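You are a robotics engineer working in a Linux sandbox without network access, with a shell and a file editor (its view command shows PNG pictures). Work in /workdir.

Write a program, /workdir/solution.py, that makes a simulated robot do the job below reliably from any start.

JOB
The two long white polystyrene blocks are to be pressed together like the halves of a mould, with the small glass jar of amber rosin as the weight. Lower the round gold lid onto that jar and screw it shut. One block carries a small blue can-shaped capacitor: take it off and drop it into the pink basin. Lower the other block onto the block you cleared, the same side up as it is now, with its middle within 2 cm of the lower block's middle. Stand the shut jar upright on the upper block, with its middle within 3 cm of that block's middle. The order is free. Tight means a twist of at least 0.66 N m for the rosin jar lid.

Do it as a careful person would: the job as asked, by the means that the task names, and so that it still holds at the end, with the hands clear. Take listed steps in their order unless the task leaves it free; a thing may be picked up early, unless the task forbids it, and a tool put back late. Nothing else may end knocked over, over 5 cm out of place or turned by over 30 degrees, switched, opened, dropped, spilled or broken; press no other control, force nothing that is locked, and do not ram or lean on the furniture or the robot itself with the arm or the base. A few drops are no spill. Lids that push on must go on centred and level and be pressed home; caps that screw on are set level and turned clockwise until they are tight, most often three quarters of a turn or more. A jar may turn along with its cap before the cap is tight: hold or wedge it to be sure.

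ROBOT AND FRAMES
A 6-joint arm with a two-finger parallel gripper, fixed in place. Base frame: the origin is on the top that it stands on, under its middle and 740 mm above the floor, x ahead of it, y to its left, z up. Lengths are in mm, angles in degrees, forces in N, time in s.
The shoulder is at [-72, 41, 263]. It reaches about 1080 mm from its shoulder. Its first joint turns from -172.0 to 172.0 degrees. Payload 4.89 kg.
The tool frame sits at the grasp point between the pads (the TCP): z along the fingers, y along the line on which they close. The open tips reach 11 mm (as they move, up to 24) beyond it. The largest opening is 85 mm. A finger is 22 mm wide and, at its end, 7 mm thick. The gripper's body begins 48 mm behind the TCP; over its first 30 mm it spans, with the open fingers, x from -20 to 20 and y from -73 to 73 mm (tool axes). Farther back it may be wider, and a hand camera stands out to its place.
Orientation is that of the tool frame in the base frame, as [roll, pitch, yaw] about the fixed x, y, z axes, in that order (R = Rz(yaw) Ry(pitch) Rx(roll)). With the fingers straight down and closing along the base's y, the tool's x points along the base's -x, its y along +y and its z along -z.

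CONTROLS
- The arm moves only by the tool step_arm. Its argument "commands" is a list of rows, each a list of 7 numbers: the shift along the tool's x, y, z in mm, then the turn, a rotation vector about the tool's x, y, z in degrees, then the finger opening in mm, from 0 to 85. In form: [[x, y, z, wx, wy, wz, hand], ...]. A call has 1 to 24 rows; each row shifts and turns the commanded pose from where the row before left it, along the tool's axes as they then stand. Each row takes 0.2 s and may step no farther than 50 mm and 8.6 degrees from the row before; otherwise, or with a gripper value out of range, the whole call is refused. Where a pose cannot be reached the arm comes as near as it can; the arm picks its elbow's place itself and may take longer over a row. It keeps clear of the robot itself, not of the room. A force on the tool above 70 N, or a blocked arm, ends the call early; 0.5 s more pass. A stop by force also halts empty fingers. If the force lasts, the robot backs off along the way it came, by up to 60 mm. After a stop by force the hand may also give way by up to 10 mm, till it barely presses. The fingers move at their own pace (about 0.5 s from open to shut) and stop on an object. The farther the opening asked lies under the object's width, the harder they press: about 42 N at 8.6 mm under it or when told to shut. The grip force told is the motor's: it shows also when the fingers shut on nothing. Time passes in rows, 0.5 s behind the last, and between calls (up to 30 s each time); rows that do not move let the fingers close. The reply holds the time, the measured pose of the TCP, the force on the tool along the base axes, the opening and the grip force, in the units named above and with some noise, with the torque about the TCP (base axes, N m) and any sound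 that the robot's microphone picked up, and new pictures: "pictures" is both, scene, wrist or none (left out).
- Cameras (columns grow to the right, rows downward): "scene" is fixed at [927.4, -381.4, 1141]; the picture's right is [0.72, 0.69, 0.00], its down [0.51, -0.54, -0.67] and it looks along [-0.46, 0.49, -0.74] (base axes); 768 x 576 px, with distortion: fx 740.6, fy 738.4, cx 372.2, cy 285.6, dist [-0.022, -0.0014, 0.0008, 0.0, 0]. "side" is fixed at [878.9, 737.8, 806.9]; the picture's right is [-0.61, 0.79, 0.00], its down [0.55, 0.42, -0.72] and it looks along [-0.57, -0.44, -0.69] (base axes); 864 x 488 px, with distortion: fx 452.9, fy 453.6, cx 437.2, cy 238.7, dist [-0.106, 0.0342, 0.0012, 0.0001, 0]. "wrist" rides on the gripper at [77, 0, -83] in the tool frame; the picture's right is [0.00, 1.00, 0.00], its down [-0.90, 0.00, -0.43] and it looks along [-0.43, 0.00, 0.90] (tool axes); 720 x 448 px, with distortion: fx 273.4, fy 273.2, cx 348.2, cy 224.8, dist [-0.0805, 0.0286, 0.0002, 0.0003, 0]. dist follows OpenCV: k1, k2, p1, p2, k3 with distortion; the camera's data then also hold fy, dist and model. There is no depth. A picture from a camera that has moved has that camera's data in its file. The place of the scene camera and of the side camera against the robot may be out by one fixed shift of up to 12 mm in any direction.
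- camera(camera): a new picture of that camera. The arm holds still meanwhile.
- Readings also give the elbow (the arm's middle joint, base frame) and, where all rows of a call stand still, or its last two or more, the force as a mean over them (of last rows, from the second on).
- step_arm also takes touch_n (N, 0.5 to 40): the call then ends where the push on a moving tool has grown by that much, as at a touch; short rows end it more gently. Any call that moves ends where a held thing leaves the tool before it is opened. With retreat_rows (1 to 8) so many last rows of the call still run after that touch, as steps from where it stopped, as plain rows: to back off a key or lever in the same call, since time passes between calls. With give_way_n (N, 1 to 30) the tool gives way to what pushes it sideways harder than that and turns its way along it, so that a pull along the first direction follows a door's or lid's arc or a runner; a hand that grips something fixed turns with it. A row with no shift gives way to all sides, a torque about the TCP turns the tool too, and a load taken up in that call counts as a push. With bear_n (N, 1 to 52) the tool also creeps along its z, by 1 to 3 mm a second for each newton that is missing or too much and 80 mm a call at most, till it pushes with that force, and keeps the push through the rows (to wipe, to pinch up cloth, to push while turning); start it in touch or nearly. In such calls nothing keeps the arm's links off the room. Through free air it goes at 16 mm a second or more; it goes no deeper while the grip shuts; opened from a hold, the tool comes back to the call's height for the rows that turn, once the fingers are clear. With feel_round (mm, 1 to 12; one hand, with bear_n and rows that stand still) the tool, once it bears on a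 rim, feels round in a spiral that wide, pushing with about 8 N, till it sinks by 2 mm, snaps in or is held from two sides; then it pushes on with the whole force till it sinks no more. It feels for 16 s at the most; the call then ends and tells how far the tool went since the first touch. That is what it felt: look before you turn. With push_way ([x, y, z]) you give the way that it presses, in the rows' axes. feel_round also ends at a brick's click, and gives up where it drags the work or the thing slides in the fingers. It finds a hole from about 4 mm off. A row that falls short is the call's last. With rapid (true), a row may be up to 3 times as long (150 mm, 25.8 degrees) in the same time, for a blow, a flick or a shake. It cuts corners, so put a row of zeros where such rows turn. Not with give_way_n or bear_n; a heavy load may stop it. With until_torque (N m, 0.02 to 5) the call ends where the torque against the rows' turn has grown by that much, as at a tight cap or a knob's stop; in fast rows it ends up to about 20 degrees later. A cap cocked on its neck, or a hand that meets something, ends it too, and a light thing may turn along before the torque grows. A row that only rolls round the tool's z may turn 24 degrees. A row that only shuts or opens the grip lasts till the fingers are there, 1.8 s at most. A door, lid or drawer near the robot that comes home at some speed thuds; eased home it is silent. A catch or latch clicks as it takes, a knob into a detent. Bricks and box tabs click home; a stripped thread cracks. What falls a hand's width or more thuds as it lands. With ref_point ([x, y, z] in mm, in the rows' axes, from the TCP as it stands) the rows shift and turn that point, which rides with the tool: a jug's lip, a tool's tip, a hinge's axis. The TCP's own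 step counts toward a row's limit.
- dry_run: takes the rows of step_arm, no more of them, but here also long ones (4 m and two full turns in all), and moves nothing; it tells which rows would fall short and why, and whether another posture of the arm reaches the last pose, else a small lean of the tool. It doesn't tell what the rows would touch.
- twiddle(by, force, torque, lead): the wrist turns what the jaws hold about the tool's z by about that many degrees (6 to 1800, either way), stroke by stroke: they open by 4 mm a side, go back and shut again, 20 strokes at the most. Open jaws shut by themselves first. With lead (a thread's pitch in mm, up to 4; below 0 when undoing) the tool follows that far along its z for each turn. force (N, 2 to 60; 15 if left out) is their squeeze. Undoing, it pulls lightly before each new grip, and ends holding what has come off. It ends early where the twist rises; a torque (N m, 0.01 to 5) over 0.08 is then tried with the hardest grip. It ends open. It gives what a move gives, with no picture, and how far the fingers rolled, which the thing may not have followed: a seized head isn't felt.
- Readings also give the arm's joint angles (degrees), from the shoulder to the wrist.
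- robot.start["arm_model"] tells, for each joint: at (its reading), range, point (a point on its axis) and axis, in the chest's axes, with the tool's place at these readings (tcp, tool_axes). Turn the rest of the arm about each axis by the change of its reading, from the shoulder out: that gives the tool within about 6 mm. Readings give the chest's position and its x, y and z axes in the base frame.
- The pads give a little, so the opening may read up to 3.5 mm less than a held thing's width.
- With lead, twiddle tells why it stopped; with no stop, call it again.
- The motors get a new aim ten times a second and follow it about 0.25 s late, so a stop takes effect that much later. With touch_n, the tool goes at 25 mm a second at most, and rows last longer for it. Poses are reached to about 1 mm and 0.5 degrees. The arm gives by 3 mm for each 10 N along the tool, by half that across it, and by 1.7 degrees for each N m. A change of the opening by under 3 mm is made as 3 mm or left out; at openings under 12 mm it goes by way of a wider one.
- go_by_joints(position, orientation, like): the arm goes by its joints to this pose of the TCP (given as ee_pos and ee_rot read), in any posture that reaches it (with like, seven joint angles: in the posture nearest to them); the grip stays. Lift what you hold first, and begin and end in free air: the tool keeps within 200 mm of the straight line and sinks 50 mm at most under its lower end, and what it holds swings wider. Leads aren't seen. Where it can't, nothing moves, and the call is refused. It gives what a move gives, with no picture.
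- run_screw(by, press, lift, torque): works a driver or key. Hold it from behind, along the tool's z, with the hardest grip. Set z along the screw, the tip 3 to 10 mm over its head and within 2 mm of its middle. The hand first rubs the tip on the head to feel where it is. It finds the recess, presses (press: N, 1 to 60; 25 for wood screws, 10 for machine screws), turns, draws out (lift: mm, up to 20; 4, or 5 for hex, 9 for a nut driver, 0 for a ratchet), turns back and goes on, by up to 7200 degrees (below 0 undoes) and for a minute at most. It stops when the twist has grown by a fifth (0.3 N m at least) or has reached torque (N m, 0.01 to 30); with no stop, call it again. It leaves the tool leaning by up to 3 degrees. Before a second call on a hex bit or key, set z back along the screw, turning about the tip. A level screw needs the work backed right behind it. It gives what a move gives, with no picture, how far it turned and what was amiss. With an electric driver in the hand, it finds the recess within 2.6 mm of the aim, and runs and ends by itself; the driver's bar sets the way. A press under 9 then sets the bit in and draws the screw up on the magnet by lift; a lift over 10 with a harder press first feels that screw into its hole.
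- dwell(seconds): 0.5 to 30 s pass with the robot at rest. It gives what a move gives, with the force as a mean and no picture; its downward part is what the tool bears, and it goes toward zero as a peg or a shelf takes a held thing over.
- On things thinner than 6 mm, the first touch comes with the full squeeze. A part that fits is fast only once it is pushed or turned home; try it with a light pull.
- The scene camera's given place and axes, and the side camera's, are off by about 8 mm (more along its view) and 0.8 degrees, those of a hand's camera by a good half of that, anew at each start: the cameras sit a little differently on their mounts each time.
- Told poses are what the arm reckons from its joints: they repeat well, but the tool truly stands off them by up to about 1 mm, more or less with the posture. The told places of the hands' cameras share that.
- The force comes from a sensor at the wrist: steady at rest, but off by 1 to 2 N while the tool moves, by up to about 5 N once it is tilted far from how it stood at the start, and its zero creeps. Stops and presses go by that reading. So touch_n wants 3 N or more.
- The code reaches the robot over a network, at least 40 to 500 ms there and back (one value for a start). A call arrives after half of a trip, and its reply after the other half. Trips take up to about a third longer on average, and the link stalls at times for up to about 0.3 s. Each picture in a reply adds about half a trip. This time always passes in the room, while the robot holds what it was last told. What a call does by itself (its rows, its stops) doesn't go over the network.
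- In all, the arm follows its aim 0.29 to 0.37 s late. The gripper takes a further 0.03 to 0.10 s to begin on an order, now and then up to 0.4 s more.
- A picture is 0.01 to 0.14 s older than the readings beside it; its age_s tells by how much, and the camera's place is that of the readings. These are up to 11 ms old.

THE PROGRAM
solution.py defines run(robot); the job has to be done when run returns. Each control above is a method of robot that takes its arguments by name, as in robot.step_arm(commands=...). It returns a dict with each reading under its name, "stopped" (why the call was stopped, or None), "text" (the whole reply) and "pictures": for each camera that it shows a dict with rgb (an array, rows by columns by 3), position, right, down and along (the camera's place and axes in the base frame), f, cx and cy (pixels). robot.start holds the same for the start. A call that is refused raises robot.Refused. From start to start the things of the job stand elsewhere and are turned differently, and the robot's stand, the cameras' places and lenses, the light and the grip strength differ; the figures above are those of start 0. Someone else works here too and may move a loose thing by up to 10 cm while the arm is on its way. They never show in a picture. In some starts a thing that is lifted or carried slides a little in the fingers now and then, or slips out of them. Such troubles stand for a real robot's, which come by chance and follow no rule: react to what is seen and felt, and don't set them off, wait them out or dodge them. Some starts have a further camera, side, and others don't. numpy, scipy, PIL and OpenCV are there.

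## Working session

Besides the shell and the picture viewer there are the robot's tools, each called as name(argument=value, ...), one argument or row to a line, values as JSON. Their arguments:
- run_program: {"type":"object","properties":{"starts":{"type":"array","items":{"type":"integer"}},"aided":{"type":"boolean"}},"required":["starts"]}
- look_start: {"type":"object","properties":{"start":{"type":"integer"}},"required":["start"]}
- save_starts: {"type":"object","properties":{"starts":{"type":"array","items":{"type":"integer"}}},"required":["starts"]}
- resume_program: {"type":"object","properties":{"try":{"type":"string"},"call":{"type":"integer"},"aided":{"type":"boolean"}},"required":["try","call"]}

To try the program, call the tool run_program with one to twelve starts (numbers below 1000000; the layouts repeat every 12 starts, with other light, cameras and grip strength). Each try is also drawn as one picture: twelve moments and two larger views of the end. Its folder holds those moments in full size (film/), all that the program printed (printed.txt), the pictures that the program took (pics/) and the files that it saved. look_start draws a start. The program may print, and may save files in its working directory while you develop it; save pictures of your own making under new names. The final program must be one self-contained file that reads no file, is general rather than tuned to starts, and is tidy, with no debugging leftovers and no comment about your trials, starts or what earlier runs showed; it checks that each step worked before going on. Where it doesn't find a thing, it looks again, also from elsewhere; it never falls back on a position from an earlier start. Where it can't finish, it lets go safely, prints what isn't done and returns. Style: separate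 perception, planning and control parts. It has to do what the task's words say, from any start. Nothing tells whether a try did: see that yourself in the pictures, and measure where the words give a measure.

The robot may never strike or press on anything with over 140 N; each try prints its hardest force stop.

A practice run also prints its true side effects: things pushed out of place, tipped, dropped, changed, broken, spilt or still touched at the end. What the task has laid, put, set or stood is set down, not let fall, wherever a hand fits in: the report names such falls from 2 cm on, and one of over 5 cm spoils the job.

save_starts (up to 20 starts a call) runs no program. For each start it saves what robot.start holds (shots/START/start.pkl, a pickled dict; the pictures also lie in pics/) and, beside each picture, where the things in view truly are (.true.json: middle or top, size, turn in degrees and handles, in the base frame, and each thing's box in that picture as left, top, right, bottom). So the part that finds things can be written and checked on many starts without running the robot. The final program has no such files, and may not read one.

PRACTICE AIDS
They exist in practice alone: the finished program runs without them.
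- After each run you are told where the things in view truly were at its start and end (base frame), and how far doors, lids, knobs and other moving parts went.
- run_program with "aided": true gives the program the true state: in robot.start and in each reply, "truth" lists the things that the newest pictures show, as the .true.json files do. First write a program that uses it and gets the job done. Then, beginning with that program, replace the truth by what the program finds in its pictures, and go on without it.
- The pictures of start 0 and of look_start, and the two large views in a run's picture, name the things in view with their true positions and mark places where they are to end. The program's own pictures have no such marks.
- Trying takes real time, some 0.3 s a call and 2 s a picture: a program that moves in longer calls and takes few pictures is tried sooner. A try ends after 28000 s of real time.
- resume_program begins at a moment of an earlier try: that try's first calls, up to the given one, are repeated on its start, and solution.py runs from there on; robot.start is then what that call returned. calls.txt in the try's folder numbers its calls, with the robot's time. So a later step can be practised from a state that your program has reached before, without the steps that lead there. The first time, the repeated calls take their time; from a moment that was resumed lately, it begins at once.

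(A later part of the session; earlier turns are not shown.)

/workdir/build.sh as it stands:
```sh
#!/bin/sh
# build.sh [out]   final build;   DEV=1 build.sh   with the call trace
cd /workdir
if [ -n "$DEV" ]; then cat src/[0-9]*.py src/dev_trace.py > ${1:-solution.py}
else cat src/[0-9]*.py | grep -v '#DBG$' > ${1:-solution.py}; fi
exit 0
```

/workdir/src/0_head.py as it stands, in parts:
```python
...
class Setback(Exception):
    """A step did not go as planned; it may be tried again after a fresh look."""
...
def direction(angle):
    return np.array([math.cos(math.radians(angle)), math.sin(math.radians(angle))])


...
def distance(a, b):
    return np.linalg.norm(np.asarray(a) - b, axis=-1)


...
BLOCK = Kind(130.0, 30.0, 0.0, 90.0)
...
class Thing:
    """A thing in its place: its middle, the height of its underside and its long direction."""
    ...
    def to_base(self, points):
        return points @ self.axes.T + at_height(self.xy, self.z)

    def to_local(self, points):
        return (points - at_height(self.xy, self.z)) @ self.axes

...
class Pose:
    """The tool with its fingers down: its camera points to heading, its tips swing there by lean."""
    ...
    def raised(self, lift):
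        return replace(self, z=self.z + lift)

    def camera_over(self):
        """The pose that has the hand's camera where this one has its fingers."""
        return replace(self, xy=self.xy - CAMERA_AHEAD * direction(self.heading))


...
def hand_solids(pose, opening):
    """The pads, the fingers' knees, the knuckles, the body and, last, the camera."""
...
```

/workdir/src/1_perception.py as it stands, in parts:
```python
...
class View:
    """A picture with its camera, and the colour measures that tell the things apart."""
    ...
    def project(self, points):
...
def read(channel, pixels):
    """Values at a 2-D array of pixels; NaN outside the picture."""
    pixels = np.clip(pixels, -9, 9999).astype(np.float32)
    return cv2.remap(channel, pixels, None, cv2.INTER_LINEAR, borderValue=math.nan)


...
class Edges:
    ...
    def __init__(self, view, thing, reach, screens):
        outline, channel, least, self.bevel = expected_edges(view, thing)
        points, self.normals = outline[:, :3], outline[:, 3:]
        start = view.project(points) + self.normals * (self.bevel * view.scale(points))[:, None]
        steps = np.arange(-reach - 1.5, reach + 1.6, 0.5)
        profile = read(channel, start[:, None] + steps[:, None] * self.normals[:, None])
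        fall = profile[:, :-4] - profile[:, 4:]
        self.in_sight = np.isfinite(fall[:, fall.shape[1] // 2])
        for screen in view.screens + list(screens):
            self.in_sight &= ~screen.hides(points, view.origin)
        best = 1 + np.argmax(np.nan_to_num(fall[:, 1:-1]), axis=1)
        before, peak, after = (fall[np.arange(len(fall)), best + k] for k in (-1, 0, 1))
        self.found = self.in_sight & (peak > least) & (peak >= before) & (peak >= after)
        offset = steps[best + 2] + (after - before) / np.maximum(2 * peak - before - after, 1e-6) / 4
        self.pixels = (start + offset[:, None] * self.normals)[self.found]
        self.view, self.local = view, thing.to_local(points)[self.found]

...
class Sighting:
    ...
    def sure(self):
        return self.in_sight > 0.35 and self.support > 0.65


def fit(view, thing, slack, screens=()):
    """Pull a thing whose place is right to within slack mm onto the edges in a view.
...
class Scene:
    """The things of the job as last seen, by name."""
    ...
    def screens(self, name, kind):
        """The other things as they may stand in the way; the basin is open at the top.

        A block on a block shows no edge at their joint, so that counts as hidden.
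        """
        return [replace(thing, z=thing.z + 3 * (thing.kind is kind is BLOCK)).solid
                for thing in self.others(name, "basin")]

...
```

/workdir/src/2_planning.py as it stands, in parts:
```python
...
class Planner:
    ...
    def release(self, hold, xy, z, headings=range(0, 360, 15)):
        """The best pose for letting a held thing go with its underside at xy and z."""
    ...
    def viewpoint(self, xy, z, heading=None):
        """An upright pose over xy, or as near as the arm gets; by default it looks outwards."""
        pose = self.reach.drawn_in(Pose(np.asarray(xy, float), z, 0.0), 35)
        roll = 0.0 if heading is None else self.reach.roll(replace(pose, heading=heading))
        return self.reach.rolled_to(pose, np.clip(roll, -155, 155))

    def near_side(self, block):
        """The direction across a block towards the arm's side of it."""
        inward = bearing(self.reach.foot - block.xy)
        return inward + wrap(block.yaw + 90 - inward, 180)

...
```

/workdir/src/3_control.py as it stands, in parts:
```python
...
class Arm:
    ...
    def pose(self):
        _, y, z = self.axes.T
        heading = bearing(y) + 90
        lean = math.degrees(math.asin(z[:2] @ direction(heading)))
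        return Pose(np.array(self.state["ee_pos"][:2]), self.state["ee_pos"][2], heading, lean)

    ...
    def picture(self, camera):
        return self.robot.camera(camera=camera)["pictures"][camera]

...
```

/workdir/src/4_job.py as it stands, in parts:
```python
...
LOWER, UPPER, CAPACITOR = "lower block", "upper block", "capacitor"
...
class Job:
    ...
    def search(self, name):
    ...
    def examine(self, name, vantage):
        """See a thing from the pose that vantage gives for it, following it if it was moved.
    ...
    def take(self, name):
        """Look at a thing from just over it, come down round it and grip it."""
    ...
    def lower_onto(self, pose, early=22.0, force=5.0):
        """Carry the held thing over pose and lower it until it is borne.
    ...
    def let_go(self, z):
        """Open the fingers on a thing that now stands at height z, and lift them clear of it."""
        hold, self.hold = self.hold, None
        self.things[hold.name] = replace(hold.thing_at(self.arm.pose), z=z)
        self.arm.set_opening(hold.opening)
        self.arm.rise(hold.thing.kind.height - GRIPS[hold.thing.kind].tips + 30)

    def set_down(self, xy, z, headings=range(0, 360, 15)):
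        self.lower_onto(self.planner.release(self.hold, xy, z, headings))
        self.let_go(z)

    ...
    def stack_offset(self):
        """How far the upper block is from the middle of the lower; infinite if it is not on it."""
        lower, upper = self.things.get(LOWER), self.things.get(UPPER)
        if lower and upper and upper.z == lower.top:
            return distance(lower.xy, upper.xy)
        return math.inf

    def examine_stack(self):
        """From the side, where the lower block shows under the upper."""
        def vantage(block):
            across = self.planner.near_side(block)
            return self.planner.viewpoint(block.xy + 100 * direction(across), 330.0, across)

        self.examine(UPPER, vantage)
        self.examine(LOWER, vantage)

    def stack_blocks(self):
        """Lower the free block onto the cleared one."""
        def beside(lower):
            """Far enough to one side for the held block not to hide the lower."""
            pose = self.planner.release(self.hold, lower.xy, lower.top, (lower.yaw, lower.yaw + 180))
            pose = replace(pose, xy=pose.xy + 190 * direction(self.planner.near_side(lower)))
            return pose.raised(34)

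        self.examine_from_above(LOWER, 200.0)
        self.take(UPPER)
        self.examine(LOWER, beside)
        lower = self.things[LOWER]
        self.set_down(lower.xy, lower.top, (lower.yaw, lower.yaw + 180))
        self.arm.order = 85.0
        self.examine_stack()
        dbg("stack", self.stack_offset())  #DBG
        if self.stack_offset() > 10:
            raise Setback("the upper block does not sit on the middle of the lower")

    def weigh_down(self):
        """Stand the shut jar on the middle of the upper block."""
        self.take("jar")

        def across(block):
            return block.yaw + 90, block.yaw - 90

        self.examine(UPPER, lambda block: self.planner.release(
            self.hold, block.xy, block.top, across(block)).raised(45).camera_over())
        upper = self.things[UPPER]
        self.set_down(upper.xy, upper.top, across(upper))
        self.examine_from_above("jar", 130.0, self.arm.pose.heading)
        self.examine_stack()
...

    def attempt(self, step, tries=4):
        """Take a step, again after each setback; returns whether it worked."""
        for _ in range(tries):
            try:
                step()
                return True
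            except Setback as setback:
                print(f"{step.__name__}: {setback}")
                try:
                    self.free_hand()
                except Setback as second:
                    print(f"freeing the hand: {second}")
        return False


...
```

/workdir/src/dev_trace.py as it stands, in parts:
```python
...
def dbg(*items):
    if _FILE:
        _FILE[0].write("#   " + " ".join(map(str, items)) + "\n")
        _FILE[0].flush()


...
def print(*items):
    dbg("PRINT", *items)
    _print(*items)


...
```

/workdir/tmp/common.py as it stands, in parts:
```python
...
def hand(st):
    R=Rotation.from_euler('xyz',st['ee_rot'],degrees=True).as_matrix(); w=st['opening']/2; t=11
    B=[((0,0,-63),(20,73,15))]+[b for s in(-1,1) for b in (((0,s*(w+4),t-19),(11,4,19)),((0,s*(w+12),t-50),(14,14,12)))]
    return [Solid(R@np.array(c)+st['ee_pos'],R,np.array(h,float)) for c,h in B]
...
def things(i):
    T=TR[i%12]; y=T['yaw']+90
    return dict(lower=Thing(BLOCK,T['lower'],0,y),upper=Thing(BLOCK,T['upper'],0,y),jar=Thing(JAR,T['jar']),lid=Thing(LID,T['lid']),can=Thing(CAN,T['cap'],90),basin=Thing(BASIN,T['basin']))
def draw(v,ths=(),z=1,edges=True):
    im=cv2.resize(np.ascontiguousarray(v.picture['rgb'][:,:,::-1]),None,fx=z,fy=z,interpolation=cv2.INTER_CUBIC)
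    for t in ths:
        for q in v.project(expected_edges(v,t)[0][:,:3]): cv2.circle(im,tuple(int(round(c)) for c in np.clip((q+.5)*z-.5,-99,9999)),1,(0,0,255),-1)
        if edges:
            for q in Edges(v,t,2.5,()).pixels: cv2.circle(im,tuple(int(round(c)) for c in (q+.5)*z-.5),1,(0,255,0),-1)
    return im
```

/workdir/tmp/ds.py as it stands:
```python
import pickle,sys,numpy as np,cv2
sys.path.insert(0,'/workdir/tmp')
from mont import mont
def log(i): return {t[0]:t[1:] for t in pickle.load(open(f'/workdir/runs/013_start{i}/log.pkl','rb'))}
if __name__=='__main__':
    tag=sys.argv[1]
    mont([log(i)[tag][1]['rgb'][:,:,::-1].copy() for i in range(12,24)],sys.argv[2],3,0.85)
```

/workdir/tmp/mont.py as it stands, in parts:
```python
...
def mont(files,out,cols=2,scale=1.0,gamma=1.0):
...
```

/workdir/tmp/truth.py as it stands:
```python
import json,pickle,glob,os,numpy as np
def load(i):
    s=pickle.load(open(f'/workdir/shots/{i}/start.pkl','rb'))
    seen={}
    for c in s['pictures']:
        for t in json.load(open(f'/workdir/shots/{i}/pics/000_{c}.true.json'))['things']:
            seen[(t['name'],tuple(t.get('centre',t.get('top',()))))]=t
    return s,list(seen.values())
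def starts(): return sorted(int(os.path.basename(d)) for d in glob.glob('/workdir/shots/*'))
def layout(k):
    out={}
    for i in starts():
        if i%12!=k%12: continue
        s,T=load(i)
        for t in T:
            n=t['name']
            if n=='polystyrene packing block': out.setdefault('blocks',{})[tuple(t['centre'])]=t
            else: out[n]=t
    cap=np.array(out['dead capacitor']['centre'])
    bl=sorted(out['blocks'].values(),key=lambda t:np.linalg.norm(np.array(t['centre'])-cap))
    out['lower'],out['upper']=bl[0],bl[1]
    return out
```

```bash
cd /workdir && cat runs/034_start7/pics/203_wrist.json 2>/dev/null | head -c 600; ls runs/034_start7/pics | sed -n '60,66p'; cat >> tmp/common.py <<'E'
import json,glob,re
def mount_of(run):
    for l in open(f'/workdir/runs/{run}/trace.txt'):
        if l.startswith('#') and 'mount' in l: m=np.array([float(x) for x in l.split('[')[1].split(']')[0].split()])
    return m
def views_of(run):
    """{call number: (View, Pose, opening, truth text)} for the wrist pictures of a traced run"""
    files=sorted(glob.glob(f'/workdir/runs/{run}/pics/*_wrist.json'),key=lambda f:int(f.split('/')[-1].split('_')[0]))[1:]
    out={}; k=0; st=None; m=np.zeros(6)
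    for l in open(f'/workdir/runs/{run}/trace.txt'):
        if l.startswith('#'):
            if 'mount' in l: m=np.array([float(x) for x in l.split('[')[1].split(']')[0].split()])
            continue
        g=re.search(r'p=(\[.*?\]) r=(\[.*?\]).* o=([\d.]+)',l)
        if g: st=dict(ee_pos=eval(g[1]),ee_rot=eval(g[2]),opening=float(g[3]))
        elif ': wrist' in l:
            if k<len(files): out[int(l.split()[0])]=(files[k],st,m,l.split(': ',1)[1].strip())
            k+=1
    return out
def load_view(entry):
    f,st,m,_=entry
    p=json.load(open(f)); p={k:(np.array(v) if isinstance(v,list) else v) for k,v in p.items()}
    p['rgb']=cv2.imread(f[:-4]+'png')[:,:,::-1]
    return View(p,m,hand(st) if st else ())
E
cat > tmp/t1.py <<'E'
from common import *
ims=[]
for run,lo,up in (('034_start7',((545,-545),45),((544,-544),45)),('034_start10',((0,520),0),((0,521),0)),('034_start4',((368,368),-45),((368,370),-45))):
    V=views_of(run)
    calls=[int(l.split()[0]) for l in open(f'/workdir/runs/{run}/trace.txt') if 'examine_stack>examine>view' in l][:4]
    sc=Scene(); sc.things['lower']=Thing(BLOCK,np.array(lo[0],float),0,lo[1]); sc.things['upper']=Thing(BLOCK,np.array(up[0],float),90,up[1])
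    for c in calls:
        v=load_view(V[c])
        print(run,c,[ (n,round(s.in_sight,2),round(s.support,2),s.thing.xy-sc.things[n].xy) for n in sc.things for s in [fit(v,sc.things[n],8,sc.screens(n,BLOCK))]])
    ims.append(draw(v,sc.things.values(),2)[250:650,300:1100])
mont(ims,'/workdir/tmp/m.png',2)
E
cd tmp && python t1.py
```

```text
135_wrist.png
139_wrist.json
139_wrist.png
144_wrist.json
144_wrist.png
155_wrist.json
155_wrist.png
034_start7 125 [('lower', np.float64(0.31), np.float64(1.0), array([-1.4, -1.2])), ('upper', np.float64(0.43), np.float64(0.76), array([-0.6, -1.3]))]
034_start7 127 [('lower', np.float64(0.27), np.float64(1.0), array([-1.0, -1.7])), ('upper', np.float64(0.44), np.float64(0.78), array([-0.7, -1.6]))]
034_start7 148 [('lower', np.float64(0.27), np.float64(1.0), array([-1.9, -1.4])), ('upper', np.float64(0.44), np.float64(0.75), array([-0.8, -1.8]))]
034_start7 167 [('lower', np.float64(0.28), np.float64(1.0), array([-1.4, -1.3])), ('upper', np.float64(0.44), np.float64(0.77), array([-0.6, -1.6]))]
034_start10 136 [('lower', np.float64(0.31), np.float64(1.0), array([+1.2, +0.4])), ('upper', np.float64(0.44), np.float64(0.78), array([+1.2, -0.5]))]
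034_start10 138 [('lower', np.float64(0.31), np.float64(1.0), array([+1.7, +0.0])), ('upper', np.float64(0.44), np.float64(0.75), array([+1.3, -0.8]))]
034_start10 163 [('lower', np.float64(0.31), np.float64(1.0), array([+1.6, +0.1])), ('upper', np.float64(0.44), np.float64(0.79), array([+1.2, -1.0]))]
034_start10 188 [('lower', np.float64(0.32), np.float64(1.0), array([+1.5, -0.1])), ('upper', np.float64(0.44), np.float64(0.77), array([+1.0, -0.8]))]
034_start4 99 [('lower', np.float64(0.28), np.float64(1.0), array([+1.0, +1.3])), ('upper', np.float64(0.4), np.float64(0.68), array([+0.9, +0.7]))]
034_start4 101 [('lower', np.float64(0.28), np.float64(1.0), array([+0.8, +0.5])), ('upper', np.float64(0.4), np.float64(0.69), array([+1.2, +0.3]))]
034_start4 125 [('lower', np.float64(0.37), np.float64(1.0), array([+3.6, +2.4])), ('upper', np.float64(0.44), np.float64(0.71), array([+2.3, -0.4]))]
034_start4 143 [('lower', np.float64(0.28), np.float64(1.0), array([+0.6, +0.6])), ('upper', np.float64(0.42), np.float64(0.56), array([+1.2, +0.4]))]
```

View /workdir/tmp/m.png

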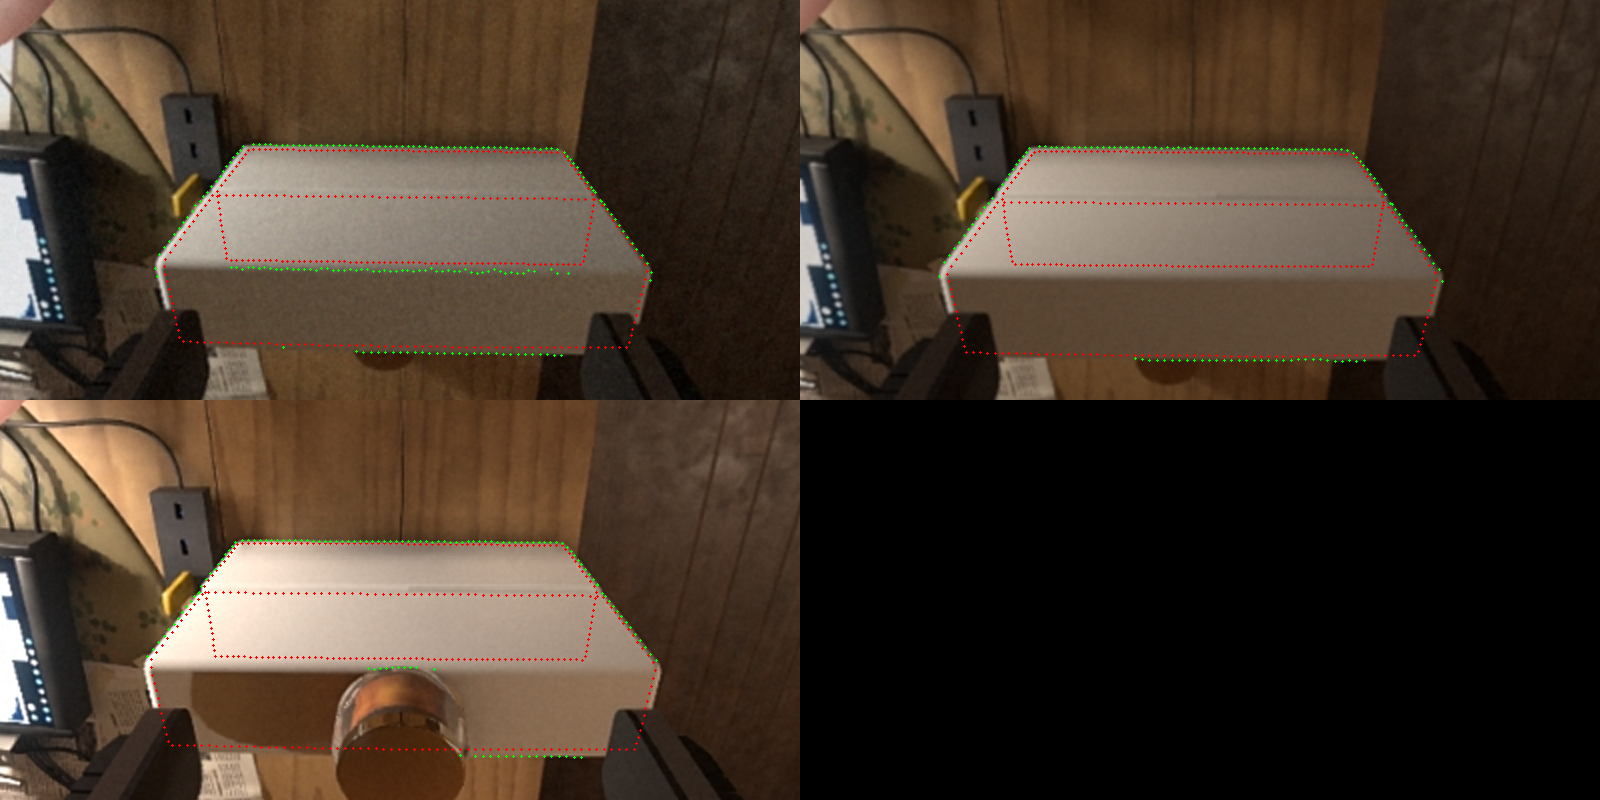

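```bash
cd /workdir/tmp && cat > t2.py <<'E'
from common import *
for run,lo,up in (('034_start7',((545,-545),45),((544,-544),45)),('034_start10',((0,520),0),((0,521),0)),('034_start4',((368,368),-45),((368,370),-45))):
    V=views_of(run)
    calls=[int(l.split()[0]) for l in open(f'/workdir/runs/{run}/trace.txt') if 'examine_stack>examine>view' in l][:1]
    U=Thing(BLOCK,np.array(up[0],float),90,up[1])
    v=load_view(V[calls[0]])
    side=1 if (U.to_local(v.origin)[1]<0) else -1
    for x in (-90,-40,40,90):
        a,b=(v.project(U.to_base(np.array([[[x,side*(30+d),90.]]]))) for d in (-6,6))
        print(run,x,[np.round([read(ch,a)[0,0],read(ch,b)[0,0]],2).tolist() for ch in (np.exp(v.blue/2),v.warmth)],v.picture['rgb'][int(a[0,0,1]),int(a[0,0,0])],v.picture['rgb'][int(b[0,0,1]),int(b[0,0,0])])
# vantage search
p0=v.picture
def fake(pose):
    R=pose.axes; p=dict(p0,rgb=np.zeros((448,720,3),np.uint8)+50,position=pose.point+R@[77,0,-83],right=R@[0,1,0],down=R@[-.903,0,-.43],along=R@[-.43,0,.903])
    return View(p,np.zeros(6),hand_solids(pose,85)[:5])
sc=Scene(); sc.things.update(lower=Thing(BLOCK,np.zeros(2),0,0),upper=Thing(BLOCK,np.zeros(2),90,0))
for head,xy,z in [(90,(0,o),z) for o in (60,100,140) for z in (300,340,400)]+[(0,(x,o),z) for x in (0,40) for o in (150,200,240) for z in (300,340)]+[(45,(40,150),330),(45,(60,100),330)]:
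    v=fake(Pose(np.array(xy,float),z,head))
    print(head,xy,z,[round(float(fit(v,t,8,sc.screens(n,BLOCK)).in_sight),2) for n,t in sc.things.items()],end=' | ')
V=views_of('034_start4'); c=[int(l.split()[0]) for l in open('/workdir/runs/034_start4/trace.txt') if 'weigh_down' in l and 'examine>view' in l]
print(c[:5])
U=Thing(BLOCK,np.array([368,370.]),90,-45)
mont([draw(load_view(V[k]),[U]) for k in c[1:3]],'/workdir/tmp/m.png',2)
E
python t2.py
```

```text
034_start7 -90 [[7.75, 10.069999694824219], [0.46000000834465027, 0.27000001072883606]] [+92 +74 +56] [+123 +110  +94]
034_start7 -40 [[7.730000019073486, 6.860000133514404], [0.5, 0.8199999928474426]] [+94 +76 +59] [+103  +74  +44]
034_start7 40 [[8.020000457763672, 4.639999866485596], [0.4399999976158142, 1.1799999475479126]] [+99 +81 +63] [+60 +35 +14]
034_start7 90 [[8.079999923706055, 3.130000114440918], [0.4399999976158142, 0.9900000095367432]] [+97 +78 +59] [+22 +10  +4]
034_start10 -90 [[7.940000057220459, 3.0399999618530273], [0.49000000953674316, 1.0199999809265137]] [+104  +82  +62] [+21 +11  +3]
034_start10 -40 [[7.75, 4.559999942779541], [0.550000011920929, 1.25]] [+101  +78  +58] [+66 +37 +15]
034_start10 40 [[7.489999771118164, 6.909999847412109], [0.6000000238418579, 0.8600000143051147]] [+97 +74 +52] [+109  +75  +43]
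034_start10 90 [[7.639999866485596, 9.8100004196167], [0.5299999713897705, 0.3400000035762787]] [+95 +74 +53] [+133 +114  +94]
034_start4 -90 [[9.229999542236328, 3.880000114440918], [0.5, 0.9399999976158142]] [+137 +107  +81] [+34 +21 +11]
034_start4 -40 [[9.020000457763672, 7.010000228881836], [0.5199999809265137, 0.6600000262260437]] [+133 +103  +78] [+95 +67 +49]
034_start4 40 [[8.90999984741211, 7.889999866485596], [0.5299999713897705, 0.8500000238418579]] [+129 +101  +75] [+142  +99  +58]
034_start4 90 [[8.75, 11.329999923706055], [0.5299999713897705, 0.33000001311302185]] [+126  +97  +73] [+198 +173 +146]
90 (0, 60) 300 [0.22, 0.42] | 90 (0, 60) 340 [0.19, 0.48] | 90 (0, 60) 400 [0.15, 0.57] | 90 (0, 100) 300 [0.32, 0.28] | 90 (0, 100) 340 [0.29, 0.46] | 90 (0, 100) 400 [0.26, 0.56] | 90 (0, 140) 300 [0.39, 0.0] | 90 (0, 140) 340 [0.36, 0.19] | 90 (0, 140) 400 [0.32, 0.54] | 0 (0, 150) 300 [0.23, 0.42] | 0 (0, 150) 340 [0.19, 0.49] | 0 (0, 200) 300 [0.31, 0.58] | 0 (0, 200) 340 [0.3, 0.58] | 0 (0, 240) 300 [0.36, 0.46] | 0 (0, 240) 340 [0.36, 0.56] | 0 (40, 150) 300 [0.23, 0.39] | 0 (40, 150) 340 [0.2, 0.43] | 0 (40, 200) 300 [0.23, 0.38] | 0 (40, 200) 340 [0.27, 0.45] | 0 (40, 240) 300 [0.34, 0.44] | 0 (40, 240) 340 [0.33, 0.57] | 45 (40, 150) 330 [0.33, 0.42] | 45 (60, 100) 330 [0.23, 0.56] | [127, 132, 141, 143, 170]
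```

View /workdir/tmp/m.png

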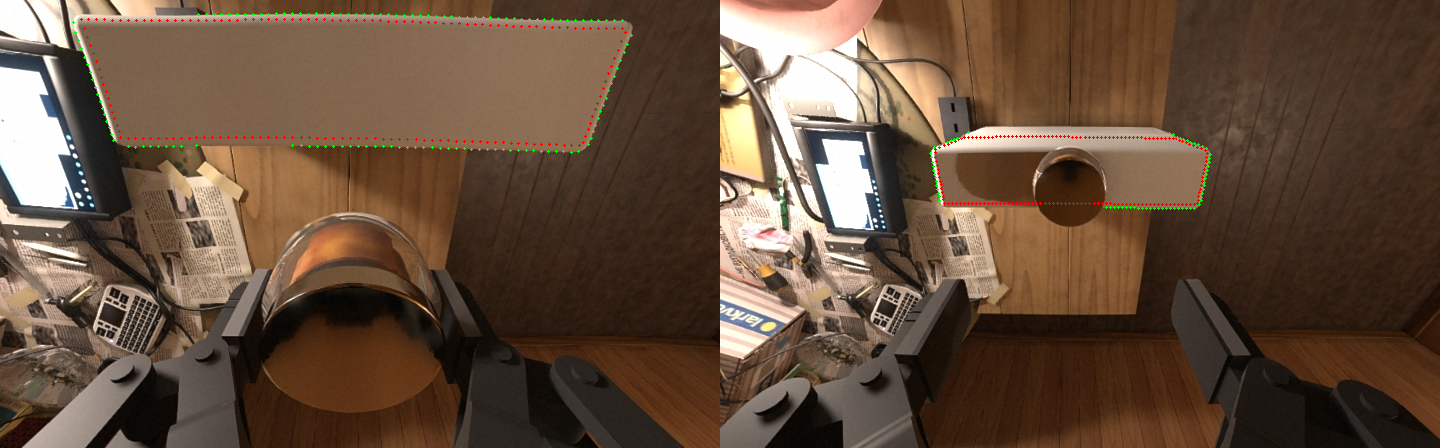

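```bash
cd /workdir && python - <<'E'
p='src/1_perception.py'; s=open(p).read()
s=s.replace('''        fall = profile[:, :-4] - profile[:, 4:]
''','''        fall = profile[:, :-4] - profile[:, 4:]
        if thing.kind is BLOCK and thing.z > 0:     # up there it may be dimmer than the bench
            fall = 2 * np.abs(fall)
''')
s=s.replace('''        return self.in_sight > 0.35 and self.support > 0.65
''','''        return self.in_sight > 0.22 and self.support > (0.65 if self.in_sight > 0.35 else 0.85)
''')
open(p,'w').write(s)
p='src/4_job.py'; s=open(p).read()
i=s.index('    def examine_stack'); j=s.index('    def attempt')
s=s[:i]+'''    def examine_stack(self):
        """From the side, where the lower block shows even under the upper."""
        def vantage(block):
            across = self.planner.near_side(block)
            return self.planner.viewpoint(block.xy + 115 * direction(across), 355.0, across)

        self.examine(LOWER, vantage)
        if UPPER in self.things and self.things[UPPER].z > 0:
            self.examine(UPPER, vantage)

    def stack_blocks(self):
        """Lower the free block onto the cleared one."""
        def beside(lower):
            """Far enough to one side for the held block not to hide the lower."""
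            pose = self.planner.release(self.hold, lower.xy, lower.top, (lower.yaw, lower.yaw + 180))
            pose = replace(pose, xy=pose.xy + 190 * direction(self.planner.near_side(lower)))
            return pose.raised(34)

        self.examine_stack()
        if self.stack_offset() > 10:
            self.take(UPPER)
            self.examine(LOWER, beside)
            lower = self.things[LOWER]
            self.set_down(lower.xy, lower.top, (lower.yaw, lower.yaw + 180))
            self.arm.order = 85.0
            self.examine_stack()
            dbg("stack", self.stack_offset())  #DBG
        if self.stack_offset() > 10:
            raise Setback("the upper block does not sit on the middle of the lower")

    def weigh_down(self):
        """Stand the shut jar on the middle of the upper block."""
        def on_top(block):
            return self.planner.release(self.hold, block.xy, block.top, (block.yaw + 90, block.yaw - 90))

        self.take("jar")
        self.examine(UPPER, lambda block: on_top(block).raised(60).camera_over())
        self.lower_onto(on_top(self.things[UPPER]))
        self.let_go(self.things[UPPER].top)
        self.arm.order = 85.0
        self.examine("jar", lambda jar: self.planner.viewpoint(
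            jar.xy, jar.top + 120, self.arm.pose.heading).camera_over())
        jar, upper = self.things["jar"], self.things[UPPER]
        dbg("end", distance(jar.xy, upper.xy), jar.z, self.stack_offset())  #DBG
        if jar.z != upper.top or distance(jar.xy, upper.xy) > 15:
            raise Setback("the jar does not stand on the middle of the upper block")

'''+s[j:]
open(p,'w').write(s)
E
cd tmp && sed -i 's/(n,round(s.in_sight,2),round(s.support,2),s.thing.xy-sc.things\[n\].xy)/(n,f"{s.in_sight:.2f} {s.support:.2f}",s.thing.xy-sc.things[n].xy)/' t1.py && python t1.py; cd .. && DEV=1 ./build.sh
```

```text
034_start7 125 [('lower', '0.31 1.00', array([-1.4, -1.2])), ('upper', '0.43 0.97', array([-0.5, -0.9]))]
034_start7 127 [('lower', '0.27 1.00', array([-1.0, -1.7])), ('upper', '0.44 0.92', array([-0.7, -1.4]))]
034_start7 148 [('lower', '0.27 1.00', array([-1.9, -1.4])), ('upper', '0.44 0.92', array([-0.8, -1.8]))]
034_start7 167 [('lower', '0.28 1.00', array([-1.4, -1.3])), ('upper', '0.44 0.89', array([-0.4, -1.1]))]
034_start10 136 [('lower', '0.31 1.00', array([+1.2, +0.4])), ('upper', '0.44 0.92', array([+0.8, -0.6]))]
034_start10 138 [('lower', '0.31 1.00', array([+1.7, +0.0])), ('upper', '0.44 0.96', array([+0.9, -0.9]))]
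034_start10 163 [('lower', '0.31 1.00', array([+1.6, +0.1])), ('upper', '0.44 0.96', array([+0.9, -1.1]))]
034_start10 188 [('lower', '0.32 1.00', array([+1.5, -0.1])), ('upper', '0.44 0.96', array([+0.8, -0.9]))]
034_start4 99 [('lower', '0.28 1.00', array([+1.0, +1.3])), ('upper', '0.42 0.90', array([+0.7, +0.8]))]
034_start4 101 [('lower', '0.28 1.00', array([+0.8, +0.5])), ('upper', '0.40 0.94', array([+0.9, +0.5]))]
034_start4 125 [('lower', '0.37 1.00', array([+3.6, +2.4])), ('upper', '0.43 0.89', array([+3.6, -0.5]))]
034_start4 143 [('lower', '0.28 1.00', array([+0.6, +0.6])), ('upper', '0.42 0.71', array([+1.0, +0.5]))]
```

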